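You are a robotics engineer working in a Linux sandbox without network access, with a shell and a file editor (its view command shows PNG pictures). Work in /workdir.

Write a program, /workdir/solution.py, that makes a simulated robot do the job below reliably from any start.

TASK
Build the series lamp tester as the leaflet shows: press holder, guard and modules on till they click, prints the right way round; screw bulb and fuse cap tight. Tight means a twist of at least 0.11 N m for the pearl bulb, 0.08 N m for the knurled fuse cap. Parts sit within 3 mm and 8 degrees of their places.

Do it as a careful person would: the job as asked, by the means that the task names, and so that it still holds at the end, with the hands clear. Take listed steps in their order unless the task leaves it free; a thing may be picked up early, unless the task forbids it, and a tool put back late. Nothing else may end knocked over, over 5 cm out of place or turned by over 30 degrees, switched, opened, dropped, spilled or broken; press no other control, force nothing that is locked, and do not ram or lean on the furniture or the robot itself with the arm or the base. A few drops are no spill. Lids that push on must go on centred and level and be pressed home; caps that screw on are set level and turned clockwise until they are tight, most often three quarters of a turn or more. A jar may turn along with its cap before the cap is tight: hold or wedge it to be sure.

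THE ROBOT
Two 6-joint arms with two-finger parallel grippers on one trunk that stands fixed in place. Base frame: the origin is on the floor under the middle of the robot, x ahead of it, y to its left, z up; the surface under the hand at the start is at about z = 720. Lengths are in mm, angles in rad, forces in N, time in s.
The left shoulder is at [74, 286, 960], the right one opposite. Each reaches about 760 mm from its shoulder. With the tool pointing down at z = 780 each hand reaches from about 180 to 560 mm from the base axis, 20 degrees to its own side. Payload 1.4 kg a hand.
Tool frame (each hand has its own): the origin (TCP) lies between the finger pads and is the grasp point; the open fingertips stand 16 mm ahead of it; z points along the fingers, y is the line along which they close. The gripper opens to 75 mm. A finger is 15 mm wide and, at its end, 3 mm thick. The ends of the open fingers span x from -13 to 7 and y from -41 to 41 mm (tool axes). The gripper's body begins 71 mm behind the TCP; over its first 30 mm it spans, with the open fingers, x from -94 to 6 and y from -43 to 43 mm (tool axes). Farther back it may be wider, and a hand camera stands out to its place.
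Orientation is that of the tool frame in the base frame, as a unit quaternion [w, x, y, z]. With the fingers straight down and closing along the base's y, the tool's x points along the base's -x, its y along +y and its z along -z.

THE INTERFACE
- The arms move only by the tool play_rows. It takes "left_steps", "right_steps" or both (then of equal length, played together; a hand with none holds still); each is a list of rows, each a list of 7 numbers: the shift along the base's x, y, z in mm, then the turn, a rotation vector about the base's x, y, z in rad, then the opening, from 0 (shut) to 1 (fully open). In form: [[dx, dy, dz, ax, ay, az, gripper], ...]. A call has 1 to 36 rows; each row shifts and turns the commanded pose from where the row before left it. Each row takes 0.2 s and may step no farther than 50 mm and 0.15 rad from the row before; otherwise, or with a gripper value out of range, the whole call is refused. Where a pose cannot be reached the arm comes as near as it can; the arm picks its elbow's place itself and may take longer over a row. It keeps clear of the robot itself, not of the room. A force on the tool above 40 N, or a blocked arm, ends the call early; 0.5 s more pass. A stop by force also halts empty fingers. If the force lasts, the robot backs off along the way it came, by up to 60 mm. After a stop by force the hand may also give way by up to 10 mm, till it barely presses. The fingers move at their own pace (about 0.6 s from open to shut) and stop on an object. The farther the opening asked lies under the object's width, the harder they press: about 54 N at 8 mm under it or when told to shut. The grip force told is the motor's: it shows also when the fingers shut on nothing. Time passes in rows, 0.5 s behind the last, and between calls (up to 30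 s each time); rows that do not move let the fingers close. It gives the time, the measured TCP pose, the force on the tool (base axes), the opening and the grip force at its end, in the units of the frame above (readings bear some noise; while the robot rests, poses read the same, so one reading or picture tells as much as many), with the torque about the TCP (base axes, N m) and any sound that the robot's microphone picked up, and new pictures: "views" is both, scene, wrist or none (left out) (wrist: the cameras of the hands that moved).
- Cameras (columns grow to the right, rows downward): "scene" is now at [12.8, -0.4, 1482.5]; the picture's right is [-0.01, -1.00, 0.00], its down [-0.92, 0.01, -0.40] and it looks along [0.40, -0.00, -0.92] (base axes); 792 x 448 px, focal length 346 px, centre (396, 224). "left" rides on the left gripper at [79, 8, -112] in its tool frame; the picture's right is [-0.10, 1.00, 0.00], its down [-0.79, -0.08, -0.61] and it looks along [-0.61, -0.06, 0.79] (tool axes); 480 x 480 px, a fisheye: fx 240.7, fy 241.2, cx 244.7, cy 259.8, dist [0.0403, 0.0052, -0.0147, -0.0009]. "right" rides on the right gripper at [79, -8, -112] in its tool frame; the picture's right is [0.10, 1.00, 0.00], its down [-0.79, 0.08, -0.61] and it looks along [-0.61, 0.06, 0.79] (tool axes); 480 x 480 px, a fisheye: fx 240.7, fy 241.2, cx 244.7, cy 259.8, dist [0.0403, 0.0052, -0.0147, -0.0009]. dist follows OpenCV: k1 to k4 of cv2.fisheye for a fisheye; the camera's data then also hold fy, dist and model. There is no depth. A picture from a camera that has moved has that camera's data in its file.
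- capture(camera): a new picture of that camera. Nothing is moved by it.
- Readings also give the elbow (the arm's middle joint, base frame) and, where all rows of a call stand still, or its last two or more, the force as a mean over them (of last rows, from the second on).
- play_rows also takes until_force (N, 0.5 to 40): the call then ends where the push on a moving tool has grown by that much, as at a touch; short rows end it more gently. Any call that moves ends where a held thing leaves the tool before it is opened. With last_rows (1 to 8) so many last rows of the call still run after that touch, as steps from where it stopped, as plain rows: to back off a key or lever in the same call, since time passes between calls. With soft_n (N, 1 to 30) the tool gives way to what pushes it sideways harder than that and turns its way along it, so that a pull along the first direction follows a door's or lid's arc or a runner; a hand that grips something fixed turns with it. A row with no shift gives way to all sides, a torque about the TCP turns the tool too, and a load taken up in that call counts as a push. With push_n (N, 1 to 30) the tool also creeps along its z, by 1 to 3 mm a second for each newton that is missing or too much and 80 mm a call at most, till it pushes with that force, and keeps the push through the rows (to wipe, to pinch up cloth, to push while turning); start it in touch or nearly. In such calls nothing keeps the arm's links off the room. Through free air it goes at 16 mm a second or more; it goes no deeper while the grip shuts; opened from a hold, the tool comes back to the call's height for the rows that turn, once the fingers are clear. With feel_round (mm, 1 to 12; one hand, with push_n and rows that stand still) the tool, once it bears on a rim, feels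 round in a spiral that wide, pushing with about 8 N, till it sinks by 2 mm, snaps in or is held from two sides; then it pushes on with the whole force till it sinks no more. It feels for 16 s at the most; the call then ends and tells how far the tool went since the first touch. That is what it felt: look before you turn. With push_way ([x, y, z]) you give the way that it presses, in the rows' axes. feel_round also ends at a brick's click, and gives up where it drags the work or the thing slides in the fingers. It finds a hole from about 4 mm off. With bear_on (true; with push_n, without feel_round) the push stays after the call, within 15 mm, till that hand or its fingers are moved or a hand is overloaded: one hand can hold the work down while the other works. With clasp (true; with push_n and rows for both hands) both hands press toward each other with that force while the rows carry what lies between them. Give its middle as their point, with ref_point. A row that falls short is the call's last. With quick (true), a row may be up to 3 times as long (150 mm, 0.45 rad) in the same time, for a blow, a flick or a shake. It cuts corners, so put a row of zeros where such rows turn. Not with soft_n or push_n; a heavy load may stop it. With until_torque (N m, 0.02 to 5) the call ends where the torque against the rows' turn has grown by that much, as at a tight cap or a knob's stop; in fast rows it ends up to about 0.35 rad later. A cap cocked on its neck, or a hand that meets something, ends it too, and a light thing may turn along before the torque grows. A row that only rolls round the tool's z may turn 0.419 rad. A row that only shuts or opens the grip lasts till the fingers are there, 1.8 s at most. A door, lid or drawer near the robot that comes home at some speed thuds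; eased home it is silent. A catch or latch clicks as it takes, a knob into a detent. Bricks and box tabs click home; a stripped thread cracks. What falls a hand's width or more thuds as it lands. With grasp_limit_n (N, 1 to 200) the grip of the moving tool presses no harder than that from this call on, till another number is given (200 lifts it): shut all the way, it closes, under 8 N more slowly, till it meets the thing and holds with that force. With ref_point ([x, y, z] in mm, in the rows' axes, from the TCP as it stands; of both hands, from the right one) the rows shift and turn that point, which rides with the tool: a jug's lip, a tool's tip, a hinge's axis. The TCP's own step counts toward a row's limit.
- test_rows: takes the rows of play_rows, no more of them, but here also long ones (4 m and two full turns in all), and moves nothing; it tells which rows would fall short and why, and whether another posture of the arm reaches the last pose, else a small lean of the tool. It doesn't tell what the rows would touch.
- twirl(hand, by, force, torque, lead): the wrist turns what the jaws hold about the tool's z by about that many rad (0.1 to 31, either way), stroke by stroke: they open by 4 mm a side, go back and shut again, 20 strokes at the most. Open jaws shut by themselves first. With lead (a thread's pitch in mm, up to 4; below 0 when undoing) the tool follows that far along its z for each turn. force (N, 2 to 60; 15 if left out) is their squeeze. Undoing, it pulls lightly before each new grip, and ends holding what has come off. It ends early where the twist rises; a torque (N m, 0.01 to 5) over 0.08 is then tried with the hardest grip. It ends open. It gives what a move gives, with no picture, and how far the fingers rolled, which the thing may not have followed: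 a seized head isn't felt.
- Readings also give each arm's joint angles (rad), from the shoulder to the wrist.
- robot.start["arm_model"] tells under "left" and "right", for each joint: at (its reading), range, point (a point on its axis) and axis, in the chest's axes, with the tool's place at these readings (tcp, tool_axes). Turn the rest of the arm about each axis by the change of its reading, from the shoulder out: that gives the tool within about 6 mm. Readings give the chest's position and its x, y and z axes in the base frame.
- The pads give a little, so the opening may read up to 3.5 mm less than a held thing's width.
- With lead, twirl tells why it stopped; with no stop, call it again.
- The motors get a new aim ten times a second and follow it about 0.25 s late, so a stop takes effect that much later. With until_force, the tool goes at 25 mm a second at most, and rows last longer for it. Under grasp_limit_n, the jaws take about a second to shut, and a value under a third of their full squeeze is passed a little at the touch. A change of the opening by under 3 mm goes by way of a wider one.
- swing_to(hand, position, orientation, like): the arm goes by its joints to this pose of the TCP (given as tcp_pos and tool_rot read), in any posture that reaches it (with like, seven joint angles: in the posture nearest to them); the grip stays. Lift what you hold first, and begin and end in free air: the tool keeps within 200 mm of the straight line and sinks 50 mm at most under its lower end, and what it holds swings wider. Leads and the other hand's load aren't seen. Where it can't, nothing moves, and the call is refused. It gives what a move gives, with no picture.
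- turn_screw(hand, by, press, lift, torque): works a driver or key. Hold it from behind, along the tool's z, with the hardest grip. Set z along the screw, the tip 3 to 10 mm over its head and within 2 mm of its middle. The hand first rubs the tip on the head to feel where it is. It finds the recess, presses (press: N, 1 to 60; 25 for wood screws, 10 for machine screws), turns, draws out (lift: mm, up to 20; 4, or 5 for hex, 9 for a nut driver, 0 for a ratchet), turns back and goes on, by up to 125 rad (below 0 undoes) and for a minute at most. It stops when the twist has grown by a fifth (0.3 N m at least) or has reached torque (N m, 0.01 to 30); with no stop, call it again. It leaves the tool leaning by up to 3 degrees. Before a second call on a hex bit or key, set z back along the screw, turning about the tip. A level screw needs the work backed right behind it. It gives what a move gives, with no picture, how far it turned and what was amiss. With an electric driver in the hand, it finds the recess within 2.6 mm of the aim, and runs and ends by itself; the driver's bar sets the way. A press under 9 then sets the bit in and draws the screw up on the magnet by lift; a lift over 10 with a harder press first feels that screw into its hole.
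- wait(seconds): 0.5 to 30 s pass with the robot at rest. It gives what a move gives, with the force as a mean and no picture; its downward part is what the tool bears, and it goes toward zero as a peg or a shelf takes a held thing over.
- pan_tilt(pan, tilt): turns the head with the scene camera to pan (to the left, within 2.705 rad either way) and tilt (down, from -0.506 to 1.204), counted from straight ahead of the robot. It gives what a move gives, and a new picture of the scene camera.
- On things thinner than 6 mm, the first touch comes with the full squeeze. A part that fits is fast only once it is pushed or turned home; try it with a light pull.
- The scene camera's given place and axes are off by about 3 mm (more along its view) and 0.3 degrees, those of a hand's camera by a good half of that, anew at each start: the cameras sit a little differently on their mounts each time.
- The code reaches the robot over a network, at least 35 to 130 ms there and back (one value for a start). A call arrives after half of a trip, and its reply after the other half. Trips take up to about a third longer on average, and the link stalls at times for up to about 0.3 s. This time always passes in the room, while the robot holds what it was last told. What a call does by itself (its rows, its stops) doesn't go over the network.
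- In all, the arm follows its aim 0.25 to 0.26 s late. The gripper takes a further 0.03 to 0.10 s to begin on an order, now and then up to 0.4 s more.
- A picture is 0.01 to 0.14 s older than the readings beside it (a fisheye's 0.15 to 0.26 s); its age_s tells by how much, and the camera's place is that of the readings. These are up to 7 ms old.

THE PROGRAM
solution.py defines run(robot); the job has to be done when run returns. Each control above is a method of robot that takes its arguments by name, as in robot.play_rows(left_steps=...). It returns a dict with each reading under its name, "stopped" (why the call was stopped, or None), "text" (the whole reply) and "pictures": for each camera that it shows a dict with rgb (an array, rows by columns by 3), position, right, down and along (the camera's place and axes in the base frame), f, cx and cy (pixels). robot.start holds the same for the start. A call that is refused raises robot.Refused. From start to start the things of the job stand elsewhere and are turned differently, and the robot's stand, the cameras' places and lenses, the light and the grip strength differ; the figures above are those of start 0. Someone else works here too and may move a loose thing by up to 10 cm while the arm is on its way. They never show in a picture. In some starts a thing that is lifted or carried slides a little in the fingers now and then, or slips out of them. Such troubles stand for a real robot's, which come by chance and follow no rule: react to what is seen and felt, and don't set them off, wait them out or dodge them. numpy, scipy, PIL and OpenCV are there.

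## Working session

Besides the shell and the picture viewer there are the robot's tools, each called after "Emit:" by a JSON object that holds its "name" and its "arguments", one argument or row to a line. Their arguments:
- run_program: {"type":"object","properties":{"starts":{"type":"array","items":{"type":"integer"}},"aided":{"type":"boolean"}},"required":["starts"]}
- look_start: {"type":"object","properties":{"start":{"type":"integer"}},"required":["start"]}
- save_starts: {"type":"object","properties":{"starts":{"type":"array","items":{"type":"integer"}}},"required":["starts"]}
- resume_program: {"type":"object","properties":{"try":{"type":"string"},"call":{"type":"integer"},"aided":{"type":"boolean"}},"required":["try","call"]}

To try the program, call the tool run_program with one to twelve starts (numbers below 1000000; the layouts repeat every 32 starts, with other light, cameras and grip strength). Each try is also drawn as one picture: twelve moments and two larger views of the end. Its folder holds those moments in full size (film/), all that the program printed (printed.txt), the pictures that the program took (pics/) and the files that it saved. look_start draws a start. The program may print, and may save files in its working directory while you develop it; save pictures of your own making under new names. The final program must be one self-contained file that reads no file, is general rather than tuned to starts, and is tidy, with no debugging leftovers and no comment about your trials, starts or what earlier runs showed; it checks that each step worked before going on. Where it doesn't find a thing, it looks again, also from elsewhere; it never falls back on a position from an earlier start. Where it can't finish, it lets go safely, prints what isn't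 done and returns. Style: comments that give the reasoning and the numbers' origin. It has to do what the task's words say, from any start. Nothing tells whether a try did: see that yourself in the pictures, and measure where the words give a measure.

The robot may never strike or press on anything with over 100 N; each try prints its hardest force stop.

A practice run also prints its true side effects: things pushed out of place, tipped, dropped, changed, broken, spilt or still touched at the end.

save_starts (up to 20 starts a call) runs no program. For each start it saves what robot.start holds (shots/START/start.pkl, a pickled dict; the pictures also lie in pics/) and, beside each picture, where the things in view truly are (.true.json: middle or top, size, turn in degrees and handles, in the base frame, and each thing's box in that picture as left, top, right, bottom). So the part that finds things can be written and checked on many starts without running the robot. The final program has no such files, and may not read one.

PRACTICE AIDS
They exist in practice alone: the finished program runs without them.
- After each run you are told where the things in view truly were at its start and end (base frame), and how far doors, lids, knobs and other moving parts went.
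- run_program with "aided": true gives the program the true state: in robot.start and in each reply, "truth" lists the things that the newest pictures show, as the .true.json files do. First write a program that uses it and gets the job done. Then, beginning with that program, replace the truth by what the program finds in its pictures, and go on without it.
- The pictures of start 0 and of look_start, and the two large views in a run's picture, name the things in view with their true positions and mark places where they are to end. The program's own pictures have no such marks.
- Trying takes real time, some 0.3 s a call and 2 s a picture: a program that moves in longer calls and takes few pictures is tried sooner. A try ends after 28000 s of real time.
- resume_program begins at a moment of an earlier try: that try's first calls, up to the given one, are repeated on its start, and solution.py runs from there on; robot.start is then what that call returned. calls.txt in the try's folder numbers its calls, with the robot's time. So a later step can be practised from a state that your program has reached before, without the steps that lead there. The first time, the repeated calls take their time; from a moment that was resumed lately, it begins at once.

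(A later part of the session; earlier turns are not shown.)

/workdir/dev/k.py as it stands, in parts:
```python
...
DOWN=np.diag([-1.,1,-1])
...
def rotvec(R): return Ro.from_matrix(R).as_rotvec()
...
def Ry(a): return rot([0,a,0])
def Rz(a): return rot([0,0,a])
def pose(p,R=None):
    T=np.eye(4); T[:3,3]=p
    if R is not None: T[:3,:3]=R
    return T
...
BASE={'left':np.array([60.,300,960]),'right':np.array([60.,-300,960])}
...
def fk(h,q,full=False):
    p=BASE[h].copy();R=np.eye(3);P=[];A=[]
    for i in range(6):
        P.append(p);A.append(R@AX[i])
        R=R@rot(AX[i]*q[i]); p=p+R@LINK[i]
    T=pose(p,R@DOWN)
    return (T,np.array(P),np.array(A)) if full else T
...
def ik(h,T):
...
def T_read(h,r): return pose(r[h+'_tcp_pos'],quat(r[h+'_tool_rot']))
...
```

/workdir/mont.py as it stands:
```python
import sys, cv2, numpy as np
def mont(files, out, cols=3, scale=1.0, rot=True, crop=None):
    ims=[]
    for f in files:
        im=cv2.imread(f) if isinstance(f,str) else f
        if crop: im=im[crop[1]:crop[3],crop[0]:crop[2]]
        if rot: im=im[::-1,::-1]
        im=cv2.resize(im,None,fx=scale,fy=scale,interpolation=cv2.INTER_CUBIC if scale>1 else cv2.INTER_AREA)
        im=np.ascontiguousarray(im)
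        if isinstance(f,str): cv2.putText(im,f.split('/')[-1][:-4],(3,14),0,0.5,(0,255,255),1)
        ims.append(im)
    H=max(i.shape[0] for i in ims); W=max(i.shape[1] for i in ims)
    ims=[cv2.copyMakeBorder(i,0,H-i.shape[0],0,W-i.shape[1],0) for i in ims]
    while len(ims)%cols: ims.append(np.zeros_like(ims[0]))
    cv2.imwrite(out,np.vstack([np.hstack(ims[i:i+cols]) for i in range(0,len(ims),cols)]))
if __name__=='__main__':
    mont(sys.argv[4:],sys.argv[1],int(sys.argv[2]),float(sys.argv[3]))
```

```bash
cd /workdir; df -h . | tail -1
cat > dev/bot.py <<'E'
from k import *
import pickle,time
LO=np.array([-2.4,-1.5,-1.2,-3.0,-1.45,-1.98]);HI=np.array([2.4,2.0,1.4,-0.06,1.45,1.98])
def ok(h,T):
    q=ik(h,T); return q is not None and np.all(q>LO) and np.all(q<HI)
def tool(p,yaw=0,tilt=0): return pose(p,Rz(yaw)@Ry(-tilt)@DOWN)
def least(h,p,yaw=0,t0=0):
    for t in np.arange(t0,0.9,0.03):
        if ok(h,tool(p,yaw,t)): return tool(p,yaw,t)
class Bot:
    def __init__(s,robot):
        s.robot=robot; s.r=robot.start; s.cmd={h:T_read(h,s.r) for h in BASE}; s.log=[]; s.g={h:1 for h in BASE}; s.t0=time.time()
        s.truth={t['name']:t for t in s.r.get('truth',[])}
    def note(s,r,tag,h):
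        s.r=r
        for t in r.get('truth') or []: s.truth[t['name']]=t
        d={k:v for k,v in r.items() if k!='pictures'}; d['tag']=tag; d['hand']=h; d['cmd']=s.cmd[h]; d['wall']=time.time()-s.t0
        d['pictures']={c:dict(p,rgb=cv2.imencode('.png',p['rgb'])[1]) for c,p in r.get('pictures',{}).items()}
        s.log.append(d); return r
    def go(s,h,T,tag='',g=None,views='wrist',still=2,**kw):
        if T is None or not ok(h,T): print('unreachable',tag); return
        if g is not None: s.g[h]=g
        q0=ik(h,s.cmd[h]);q1=ik(h,T)
        n=int(max(1,np.ceil(np.abs(q1-q0).max()/0.08),np.ceil(np.linalg.norm(T[:3,3]-s.cmd[h][:3,3])/35)))
        rows=[]
        for t in np.linspace(0,1,n+1)[1:]:
            A=fk(h,q0+(q1-q0)*t);c=s.cmd[h]
            rows.append(list(A[:3,3]-c[:3,3])+list(rotvec(A[:3,:3]@c[:3,:3].T))+[s.g[h]]); s.cmd[h]=A
        rows+=[[0]*6+[s.g[h]]]*still
        return s.note(s.robot.play_rows(**{h+'_steps':rows},views=views,**kw),tag,h)
    def save(s): pickle.dump(s.log,open('log.pkl','wb'))
E
cat > solution.py <<'E'
import sys; sys.path.insert(0,'/workdir/dev')
from bot import *
def run(robot):
    b=Bot(robot)
    b.go('left',tool([260,430,950]),'park',views='none')
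    b.go('right',tool([350,-200,930]),'first')
    c=np.array(b.truth['tester case']['centre']);c[2]=0
    for i,(dx,dy,z,yaw,t0) in enumerate([(-60,-40,900,0,0),(-20,-60,840,0,0.1),(20,-30,830,0,0.4),(-30,-70,830,0.6,0.2),(-30,-70,860,1.3,0),(0,-90,830,-0.5,0.3),(-90,-100,850,0.3,0),(-30,0,850,0.3,0.3)]):
        b.go('right',least('right',c+[dx,dy,z],yaw,t0),'case')
    for n,z,views in (('voltmeter',805,[(0,0),(0.7,0.5)]),('switch module',805,[(0,0.5)]),('outlet module',800,[(0,0.5)]),('beige fuse',790,[(0,0.5)]),('knurled fuse cap',800,[(0,0.4)])):
        if n not in b.truth: continue
        p=np.array(b.truth[n]['centre']);p[2]=z+25
        for yaw,t0 in views: b.go('right',least('right',p,yaw,t0),n)
    for g in (0.7,0.4,0.1,0,1): b.go('right',tool([400,-330,900]),'grip',g=g,still=4)
    b.go('right',tool([260,-430,950]),'park',views='none')
    b.go('left',tool([350,250,940]),'first')
    for i,(dx,dy,z,yaw,t0) in enumerate([(-60,120,900,-0.3,0),(-20,80,850,-0.5,0.1),(10,70,880,0,0.3),(-30,70,860,-1.2,0.1),(0,70,930,-0.5,0.4)]):
        b.go('left',least('left',c+[dx,dy,z],yaw,t0),'case')
    for n,z,views in (('pearl bulb',880,[(0,0.3)]),('bulb guard',890,[(0,0),(0.5,0.5)]),('lamp holder',880,[(0,0.5)])):
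        if n not in b.truth: continue
        p=np.array(b.truth[n]['centre']);p[2]=z
        for yaw,t0 in views: b.go('left',least('left',p,yaw,t0),n)
    for g in (0.7,0.3,0): b.go('left',tool([380,250,930]),'grip',g=g,still=4)
    b.save(); print([round(d['wall'],1) for d in b.log])
E
```

```text
/dev/vda        252G  1.5G   80G   2% /
```

Emit:
{"name": "run_program", "arguments": {
  "starts": [1,2,6,12],
  "aided": true
}}

```text
start 1: the program ran to its end; ended at 88 s after 35 calls; force stops 0; side effects: none; picture: runs/006_start1/film.png
truly, at the start (base frame, mm): beige fuse middle [409.0, -284.0, 739.0], turned -84.0 degrees; voltmeter middle [526.0, -357.0, 753.0], turned -84.0 degrees; switch module middle [512.0, -278.0, 754.0], turned -84.0 degrees; outlet module middle [432.0, -372.0, 751.0], turned -84.0 degrees; knurled fuse cap middle [322.0, -188.0, 731.0], turned -133.0 degrees; lamp holder middle [359.0, 316.0, 773.0], turned -82.0 degrees; pearl bulb middle [464.0, 106.0, 757.0], turned -117.0 degrees; bulb guard middle [454.0, 290.0, 794.0], turned -82.0 degrees; lamp parts pad middle [409.0, 283.0, 732.0], turned -82.0 degrees; tester case middle [465.0, -100.0, 750.0], turned -90.0 degrees; module pad middle [473.0, -328.0, 728.0], turned -84.0 degrees
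truly, at the end (base frame, mm): beige fuse middle [409.0, -284.0, 739.0], turned -84.0 degrees; voltmeter middle [526.0, -357.0, 753.0], turned -84.0 degrees; switch module middle [512.0, -278.0, 754.0], turned -84.0 degrees; outlet module middle [432.0, -372.0, 751.0], turned -84.0 degrees; knurled fuse cap middle [322.0, -188.0, 731.0], turned -133.0 degrees; lamp holder middle [359.0, 316.0, 773.0], turned -82.0 degrees; pearl bulb middle [464.0, 106.0, 757.0], turned -117.0 degrees; bulb guard middle [454.0, 290.0, 794.0], turned -82.0 degrees; lamp parts pad middle [409.0, 283.0, 732.0], turned -82.0 degrees; module pad middle [473.0, -328.0, 728.0], turned -84.0 degrees; tester case middle [465.0, -100.0, 750.0], turned -90.0 degrees
[1.9, 5.3, 9.0, 12.6, 16.9, 21.7, 29.0, 37.6, 42.9, 46.8, 52.8, 58.9, 64.2, 69.0, 72.3, 75.5, 79.5, 82.0, 84.6, 87.1, 91.0, 95.3, 100.3, 106.2, 110.5, 117.0, 123.4, 129.4, 134.0, 139.0, 144.2, 149.0, 154.5, 158.6, 162.7]

start 2: the program ran to its end; ended at 90 s after 35 calls; force stops 0; side effects: none; picture: runs/006_start2/film.png
truly, at the start (base frame, mm): beige fuse middle [379.0, -138.0, 739.0], turned -84.0 degrees; voltmeter middle [496.0, -210.0, 753.0], turned -84.0 degrees; switch module middle [482.0, -131.0, 754.0], turned -84.0 degrees; outlet module middle [402.0, -226.0, 751.0], turned -84.0 degrees; knurled fuse cap middle [336.0, -44.0, 731.0], turned -116.0 degrees; lamp holder middle [367.0, 423.0, 773.0], turned -70.0 degrees; pearl bulb middle [354.0, 233.0, 757.0], turned -175.0 degrees; bulb guard middle [465.0, 416.0, 794.0], turned -70.0 degrees; module pad middle [442.0, -181.0, 728.0], turned -84.0 degrees; tester case middle [465.0, 50.0, 750.0], turned -90.0 degrees; lamp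 parts pad middle [423.0, 401.0, 732.0], turned -70.0 degrees
truly, at the end (base frame, mm): beige fuse middle [379.0, -138.0, 739.0], turned -84.0 degrees; voltmeter middle [496.0, -210.0, 753.0], turned -84.0 degrees; switch module middle [482.0, -131.0, 754.0], turned -84.0 degrees; outlet module middle [402.0, -226.0, 751.0], turned -84.0 degrees; knurled fuse cap middle [336.0, -44.0, 731.0], turned -116.0 degrees; lamp holder middle [367.0, 423.0, 773.0], turned -70.0 degrees; pearl bulb middle [354.0, 233.0, 757.0], turned -175.0 degrees; bulb guard middle [465.0, 416.0, 794.0], turned -70.0 degrees; lamp parts pad middle [423.0, 401.0, 732.0], turned -70.0 degrees; tester case middle [465.0, 50.0, 750.0], turned -90.0 degrees; module pad middle [442.0, -181.0, 728.0], turned -84.0 degrees; lamp tester leaflet middle [767.0, 108.0, 853.0], turned -71.0 degrees
[3.3, 7.8, 14.5, 18.1, 22.9, 28.3, 33.8, 41.7, 47.8, 52.0, 56.8, 62.6, 67.4, 70.6, 73.2, 76.0, 80.3, 83.7, 88.5, 92.7, 96.3, 100.1, 105.0, 109.6, 113.4, 118.7, 124.6, 130.2, 135.2, 141.6, 146.5, 151.2, 156.7, 161.0, 164.9]

start 6: the program ran to its end; ended at 95 s after 35 calls; force stops 0; side effects: none; picture: runs/006_start6/film.png
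truly, at the start (base frame, mm): beige fuse middle [432.0, -196.0, 739.0], turned -89.0 degrees; voltmeter middle [542.0, -279.0, 753.0], turned -89.0 degrees; switch module middle [535.0, -199.0, 754.0], turned -89.0 degrees; outlet module middle [447.0, -286.0, 751.0], turned -89.0 degrees; knurled fuse cap middle [401.0, -95.0, 731.0], turned -90.0 degrees; lamp holder middle [461.0, 406.0, 773.0], turned -93.0 degrees; pearl bulb middle [399.0, 236.0, 757.0], turned -93.0 degrees; bulb guard middle [549.0, 361.0, 794.0], turned -93.0 degrees; module pad middle [491.0, -245.0, 728.0], turned -89.0 degrees; tester case middle [515.0, 0.0, 750.0], turned -90.0 degrees; lamp parts pad middle [504.0, 363.0, 732.0], turned -93.0 degrees
truly, at the end (base frame, mm): beige fuse middle [432.0, -196.0, 739.0], turned -89.0 degrees; voltmeter middle [542.0, -279.0, 753.0], turned -89.0 degrees; switch module middle [535.0, -199.0, 754.0], turned -89.0 degrees; outlet module middle [447.0, -286.0, 751.0], turned -89.0 degrees; knurled fuse cap middle [401.0, -95.0, 731.0], turned -90.0 degrees; lamp holder middle [461.0, 406.0, 773.0], turned -93.0 degrees; pearl bulb middle [399.0, 236.0, 757.0], turned -93.0 degrees; bulb guard middle [549.0, 361.0, 794.0], turned -93.0 degrees; lamp parts pad middle [504.0, 363.0, 732.0], turned -93.0 degrees; tester case middle [515.0, 0.0, 750.0], turned -90.0 degrees; module pad middle [491.0, -245.0, 728.0], turned -89.0 degrees
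[3.9, 8.6, 16.1, 19.7, 25.2, 31.2, 36.5, 44.1, 50.0, 54.3, 60.3, 65.9, 70.0, 73.1, 76.0, 78.5, 82.3, 86.5, 90.6, 94.6, 99.2, 101.9, 107.7, 113.8, 117.3, 122.3, 129.5, 133.8, 139.5, 145.9, 151.0, 155.7, 162.4, 166.8, 171.4]

start 12: the program ran to its end; ended at 93 s after 35 calls; force stops 0; side effects: none; picture: runs/006_start12/film.png
truly, at the start (base frame, mm): beige fuse middle [399.0, -226.0, 739.0], turned -89.0 degrees; voltmeter middle [508.0, -309.0, 753.0], turned -89.0 degrees; switch module middle [502.0, -229.0, 754.0], turned -89.0 degrees; outlet module middle [414.0, -315.0, 751.0], turned -89.0 degrees; knurled fuse cap middle [354.0, -128.0, 731.0], turned 70.0 degrees; lamp holder middle [437.0, 300.0, 773.0], turned -92.0 degrees; pearl bulb middle [336.0, 219.0, 757.0], turned 41.0 degrees; bulb guard middle [526.0, 258.0, 794.0], turned -92.0 degrees; module pad middle [458.0, -275.0, 728.0], turned -89.0 degrees; tester case middle [465.0, -50.0, 750.0], turned -90.0 degrees; lamp parts pad middle [481.0, 259.0, 732.0], turned -92.0 degrees
truly, at the end (base frame, mm): beige fuse middle [399.0, -226.0, 739.0], turned -89.0 degrees; voltmeter middle [508.0, -309.0, 753.0], turned -89.0 degrees; switch module middle [502.0, -229.0, 754.0], turned -89.0 degrees; outlet module middle [414.0, -315.0, 751.0], turned -89.0 degrees; knurled fuse cap middle [354.0, -128.0, 731.0], turned 70.0 degrees; lamp holder middle [437.0, 300.0, 773.0], turned -92.0 degrees; pearl bulb middle [336.0, 219.0, 757.0], turned 41.0 degrees; bulb guard middle [526.0, 258.0, 794.0], turned -92.0 degrees; lamp parts pad middle [481.0, 259.0, 732.0], turned -92.0 degrees; module pad middle [458.0, -275.0, 728.0], turned -89.0 degrees; tester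 case middle [465.0, -50.0, 750.0], turned -90.0 degrees
[3.9, 7.5, 13.2, 16.6, 20.7, 26.0, 33.1, 41.2, 47.1, 51.7, 56.2, 62.2, 67.2, 70.8, 73.3, 76.0, 79.9, 82.4, 86.5, 91.1, 95.1, 98.5, 103.0, 107.3, 112.1, 116.3, 123.8, 130.5, 136.4, 144.5, 150.7, 156.0, 161.5, 166.2, 170.7]
```

```bash
ls /workdir/runs
```

```text
003_start1
004_start1
005_start1
006_start1
006_start12
006_start2
006_start6
```

```bash
cd /workdir; cat > dev/v.py <<'E'
from k import *
import pickle,sys
sys.path.insert(0,'/workdir')
from mont import mont
np.set_printoptions(linewidth=200,suppress=True,precision=2)
def load(run):
    log=pickle.load(open(f'/workdir/runs/{run}/log.pkl','rb'))
    for d in log:
        for c,p in d['pictures'].items(): p['rgb']=cv2.imdecode(p['rgb'],1)
    return log
def camT(p):
    R=np.array([p['right'],p['down'],p['along']]).T
    u,_,v=np.linalg.svd(R); return pose(p['position'],u@v)
def proj(p,C,P):
    X=(np.asarray(P,float)-C[:3,3])@C[:3,:3]
    r=np.hypot(X[...,0],X[...,1])+1e-9; th=np.arctan2(r,X[...,2]); k=p['dist']; t2=th*th
    d=th*(1+t2*(k[0]+t2*(k[1]+t2*(k[2]+t2*k[3]))))/r
    return np.stack([p['cx']+p['f']*d*X[...,0],p['cy']+p['fy']*d*X[...,1]],-1)
def rays(p,uv):
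    uv=np.asarray(uv,float); x=(uv[...,0]-p['cx'])/p['f']; y=(uv[...,1]-p['cy'])/p['fy']; d=np.hypot(x,y)+1e-9; th=d.copy(); k=p['dist']
    for _ in range(8):
        t2=th*th; th=d/(1+t2*(k[0]+t2*(k[1]+t2*(k[2]+t2*k[3]))))
    return np.stack([np.sin(th)*x/d,np.sin(th)*y/d,np.cos(th)],-1)
def rect(p,C,c,hx,hy,s,yaw=0):
    "top view about c; x up, y left"
    X,Y=np.meshgrid(np.arange(hx,-hx,-1/s),np.arange(hy,-hy,-1/s),indexing='ij')
    P=np.stack([X,Y,0*X],-1)@Rz(yaw).T+c
    m=proj(p,C,P).astype(np.float32)
    return cv2.remap(p['rgb'],m[...,0],m[...,1],cv2.INTER_CUBIC)
def truth(log,n):
    for d in log:
        for t in d.get('truth') or []:
            if t['name']==n: return t
E
cat > dev/a2.py <<'E'
from v import *
ims=[]
for run in ('006_start1','006_start2','006_start6','006_start12'):
    log=load(run); c=np.array(truth(log,'tester case')['centre'])+[0,0,30]
    L=[d for d in log if d['tag']=='case']
    for i in (0,4,8):
        d=L[i]; p=d['pictures'][d['hand']]
        im=rect(p,camT(p),c,110,160,1.3)
        cv2.rectangle(im,(int(45*1.3),int(45*1.3)),(int(275*1.3),int(175*1.3)),(255,255,0),1)
        ims.append(im[...,::-1])
mont(ims,'/workdir/v/a.png',3,1,rot=False)
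E
cd dev; python3 a2.py
```

```text
(no output)
```

View /workdir/v/a.png

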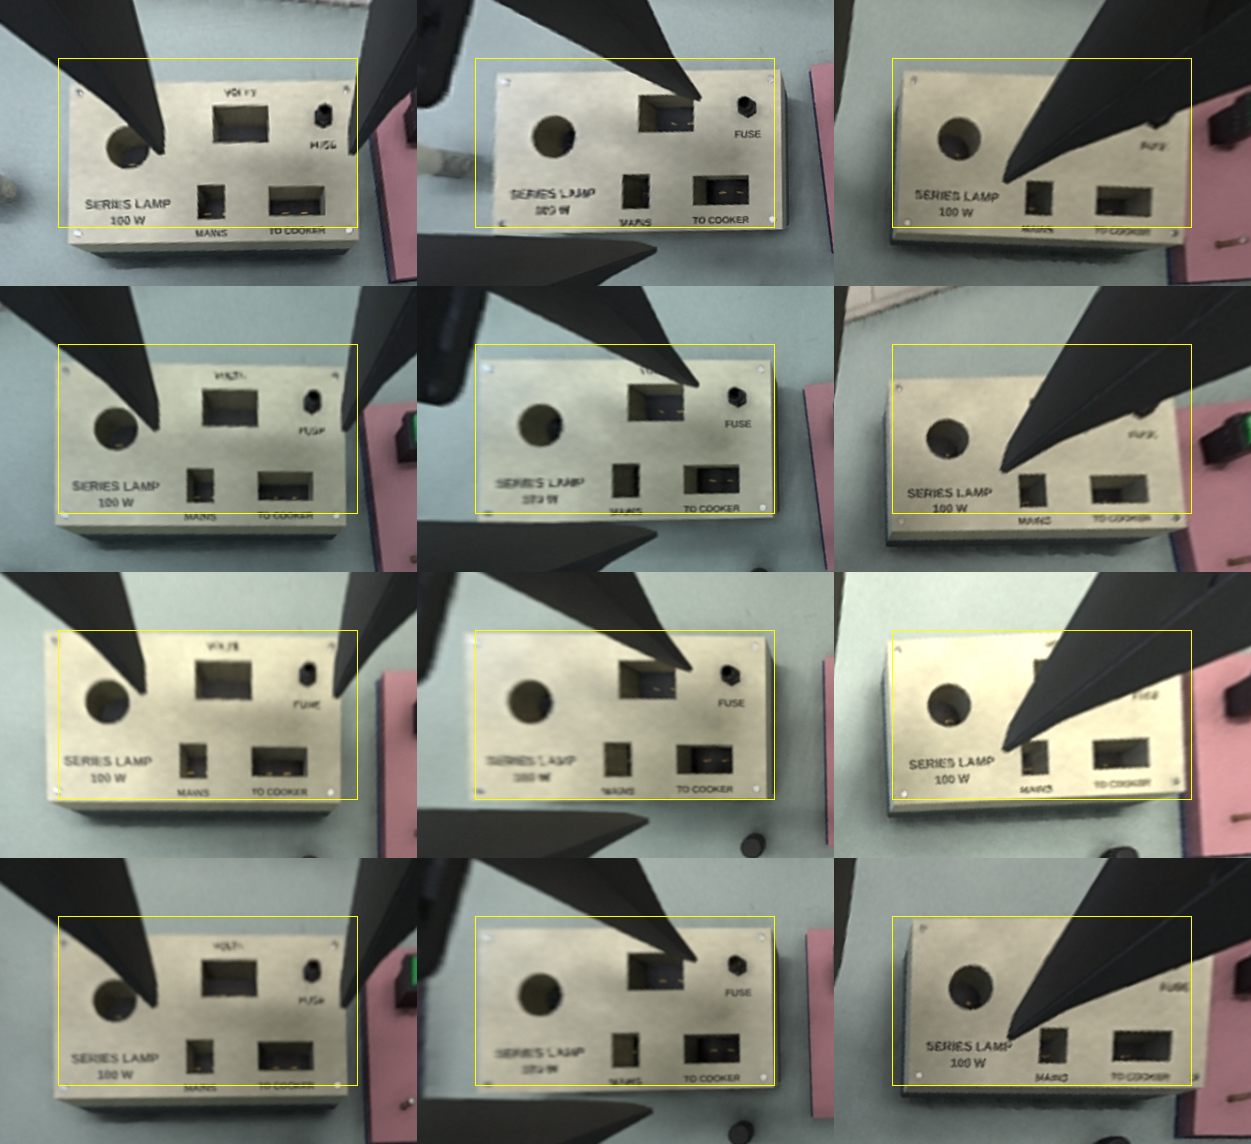

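```bash
cd /workdir/dev; cat > a3.py <<'E'
from v import *
log=load('006_start1')
G=[d for d in log if d['tag']=='grip']
ims=[]
for d in (G[4],G[1],G[3],G[6]):
    p=d['pictures'][d['hand']]; print(d['hand'],d[d['hand']+'_grip_width'])
    im=(255*(p['rgb'][...,::-1]/255.)**0.6).astype(np.uint8)[180:440,60:420]
    im=cv2.resize(im,None,fx=2,fy=2,interpolation=cv2.INTER_CUBIC)
    for x in range(60,420,20): cv2.line(im,((x-60)*2,0),((x-60)*2,6),(0,255,255)); cv2.putText(im,str(x),((x-60)*2-10,16),0,0.33,(0,255,255))
    for y in range(180,440,20): cv2.line(im,(0,(y-180)*2),(6,(y-180)*2),(0,255,255)); cv2.putText(im,str(y),(8,(y-180)*2+4),0,0.33,(0,255,255))
    ims.append(im)
mont(ims,'/workdir/v/a.png',2,1,rot=False)
ims=[]
for d in log:
    t=truth(log,d['tag'])
    if t:
        p=d['pictures'][d['hand']]; u=proj(p,camT(p),t['centre']).astype(int)
        r=70 if d['hand']=='left' else 50
        im=p['rgb'][u[1]-r:u[1]+r,u[0]-r:u[0]+r,::-1]
        ims.append(cv2.resize((255*(im/255.)**0.7).astype(np.uint8),(320,320),interpolation=cv2.INTER_CUBIC))
mont(ims,'/workdir/v/b.png',5,1)
E
python3 a3.py
```

```text
right 74.8
right 30.2
right 0.0
left 22.9
```

View /workdir/v/a.png

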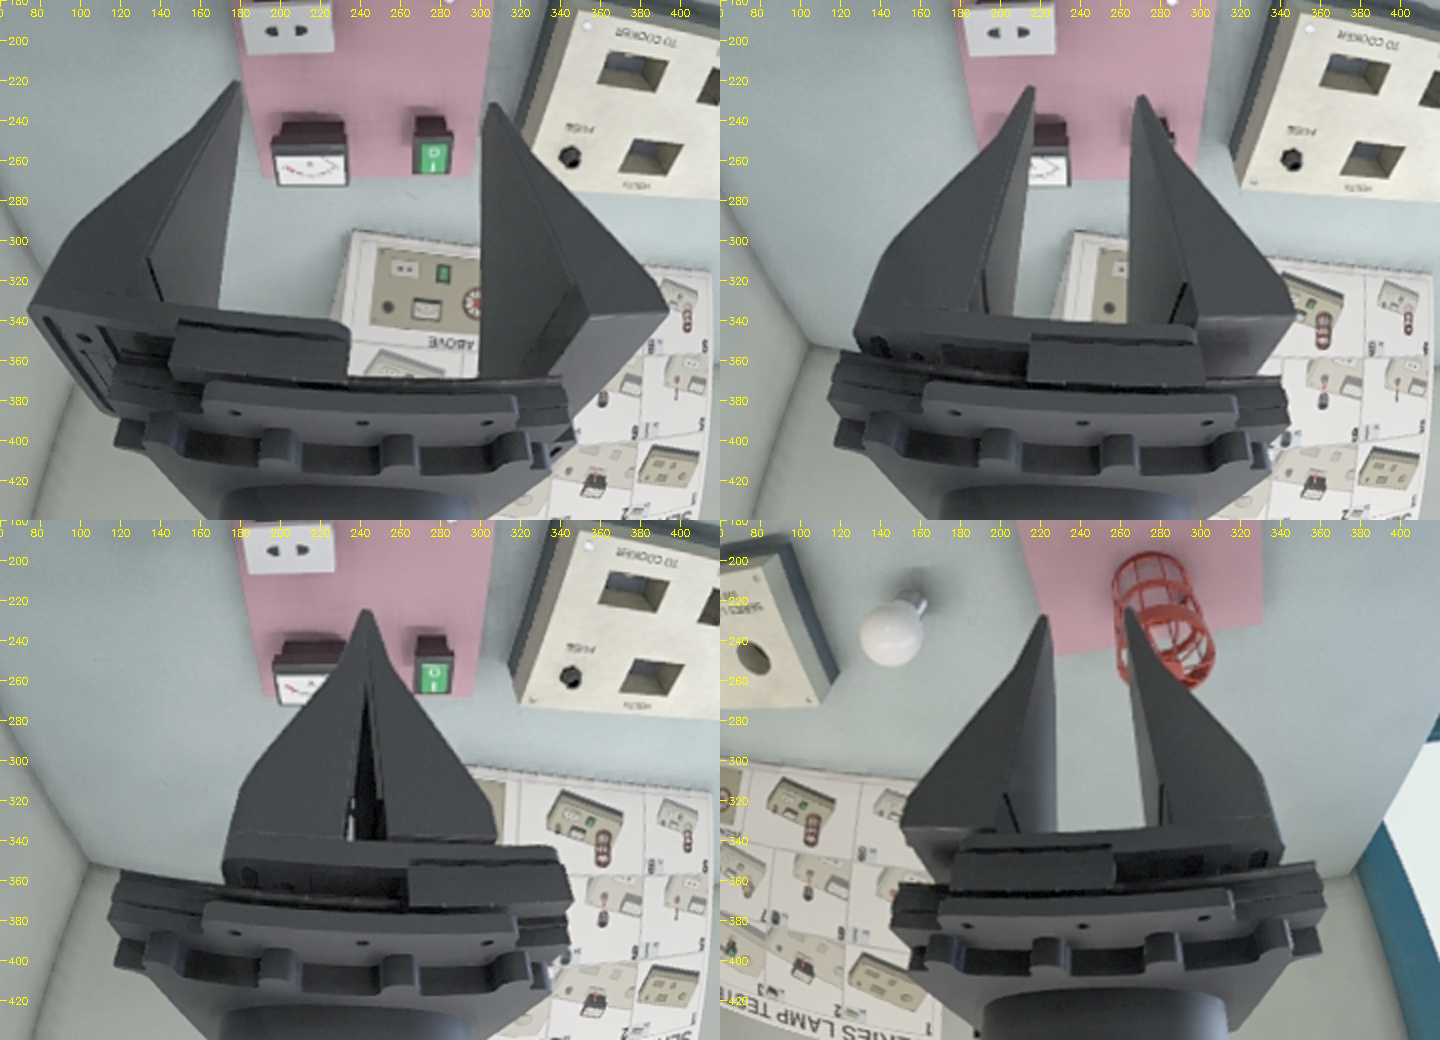

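View /workdir/v/b.png

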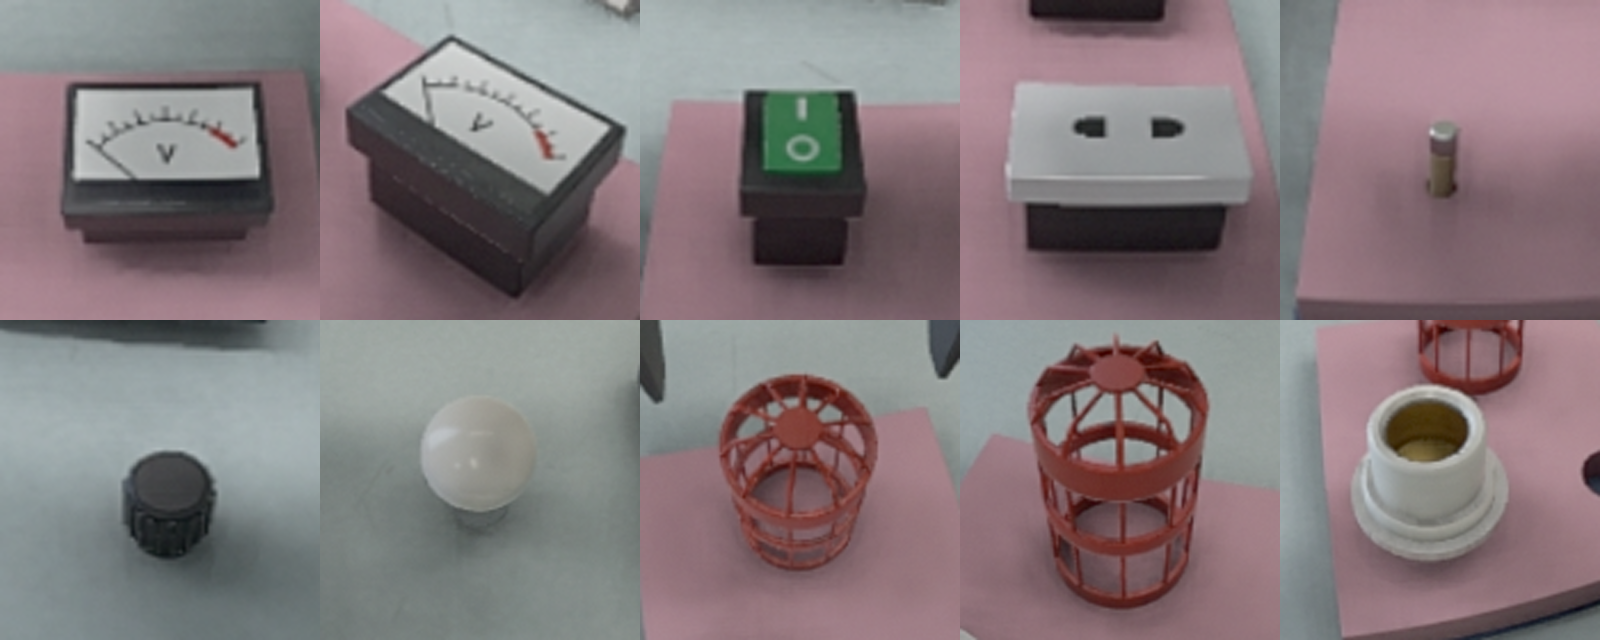

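```bash
cd /workdir/dev; cat > a4.py <<'E'
from v import *
from scipy.optimize import least_squares
log=load('006_start1')
G=[d for d in log if d['tag']=='grip']
d=G[4]; p=d['pictures']['right']; M=inv(T_read('right',d))@camT(p); print(M)
d=G[6]; pl=d['pictures']['left']; ML=inv(T_read('left',d))@camT(pl); print(ML)
for h in BASE:
  A=[inv(T_read(h,d))@camT(d['pictures'][h]) for run in ('006_start1','006_start2','006_start6') for d in load(run) if h in d['pictures'] and d['hand']==h]
  np.set_printoptions(precision=4); print(h,np.mean(A,0)[:3],np.std(A,0)[:3,3])
np.set_printoptions(precision=1)
obs={'tipA':(-1,{74.8:(179,220),30.2:(215.5,223),0:(242,225)}),'tipB':(1,{74.8:(305.5,231),30.2:(270.5,227),0:(244,225)}),
'kneeA':(-1,{74.8:(96,296),30.2:(142,304),0:(180,313)}),'cornerA':(-1,{74.8:(74,333),30.2:(127,342),0:(172,350)}),
'cornerB':(1,{74.8:(394,335),30.2:(347,337),0:(308,338)}),'rackA':(-1,{74.8:(233,343),30.2:(298,344),0:(340,344)})}
for n,(s,o) in obs.items():
    f=lambda x:np.concatenate([proj(p,M,x+[0,s*w/2,0])-u for w,u in o.items()])
    r=least_squares(f,np.zeros(3)); print(n,r.x,r.fun)
for s,us in ((-1,{74.8:(169,334),30.2:(206,338)}),(1,{74.8:(300,368),30.2:(264,341)})):
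    for w,u in us.items():
        v=M[:3,:3]@rays(p,u); t=(s*w/2-M[1,3])/v[1]; print(s,w,M[:3,3]+t*v)
E
python3 a4.py
```

```text
[[   0.1    -0.79   -0.61   79.76]
 [   1.      0.08    0.06   -8.06]
 [   0.     -0.61    0.79 -112.56]
 [   0.      0.      0.      1.  ]]
[[  -0.09   -0.79   -0.61   79.06]
 [   1.     -0.07   -0.06    6.84]
 [  -0.     -0.61    0.79 -111.91]
 [   0.      0.      0.      1.  ]]
left [[  -0.0964   -0.7872   -0.6091   79.2244]
 [   0.9953   -0.0762   -0.0591    7.6464]
 [   0.0001   -0.612     0.7909 -112.0711]] [0.2722 0.5328 0.1581]
right [[   0.0987   -0.787    -0.609    79.1547]
 [   0.9951    0.078     0.0604   -7.6606]
 [  -0.       -0.612     0.7908 -112.549 ]] [0.4236 0.3727 0.1838]
tipA [10.  -3.  10.8] [-0.2  0.2  0.5 -0.2 -0.3 -0.1]
tipB [10.2 -1.4 10.8] [ 0.3 -0.1 -0.7  0.2  0.4 -0.1]
kneeA [  7.1 -26.3 -53. ] [-1.   2.7  1.1  1.2 -0.3 -3.7]
cornerA [ 10.7 -25.  -73.1] [-0.6 -0.4  1.1  1.1 -0.6 -0.8]
cornerB [ 12.4  20.8 -66.4] [ 0.2  0.3 -0.4  0.3  0.2 -0.5]
rackA [ 12.3  32.1 -69.3] [-0.3 -0.8  1.   0.6 -0.7  0.3]
-1 74.8 [-27.4 -37.4 -42.3]
-1 30.2 [  1.2 -15.1 -61.2]
1 74.8 [-47.5  37.4 -47.7]
1 30.2 [-39.5  15.1 -34.1]
```

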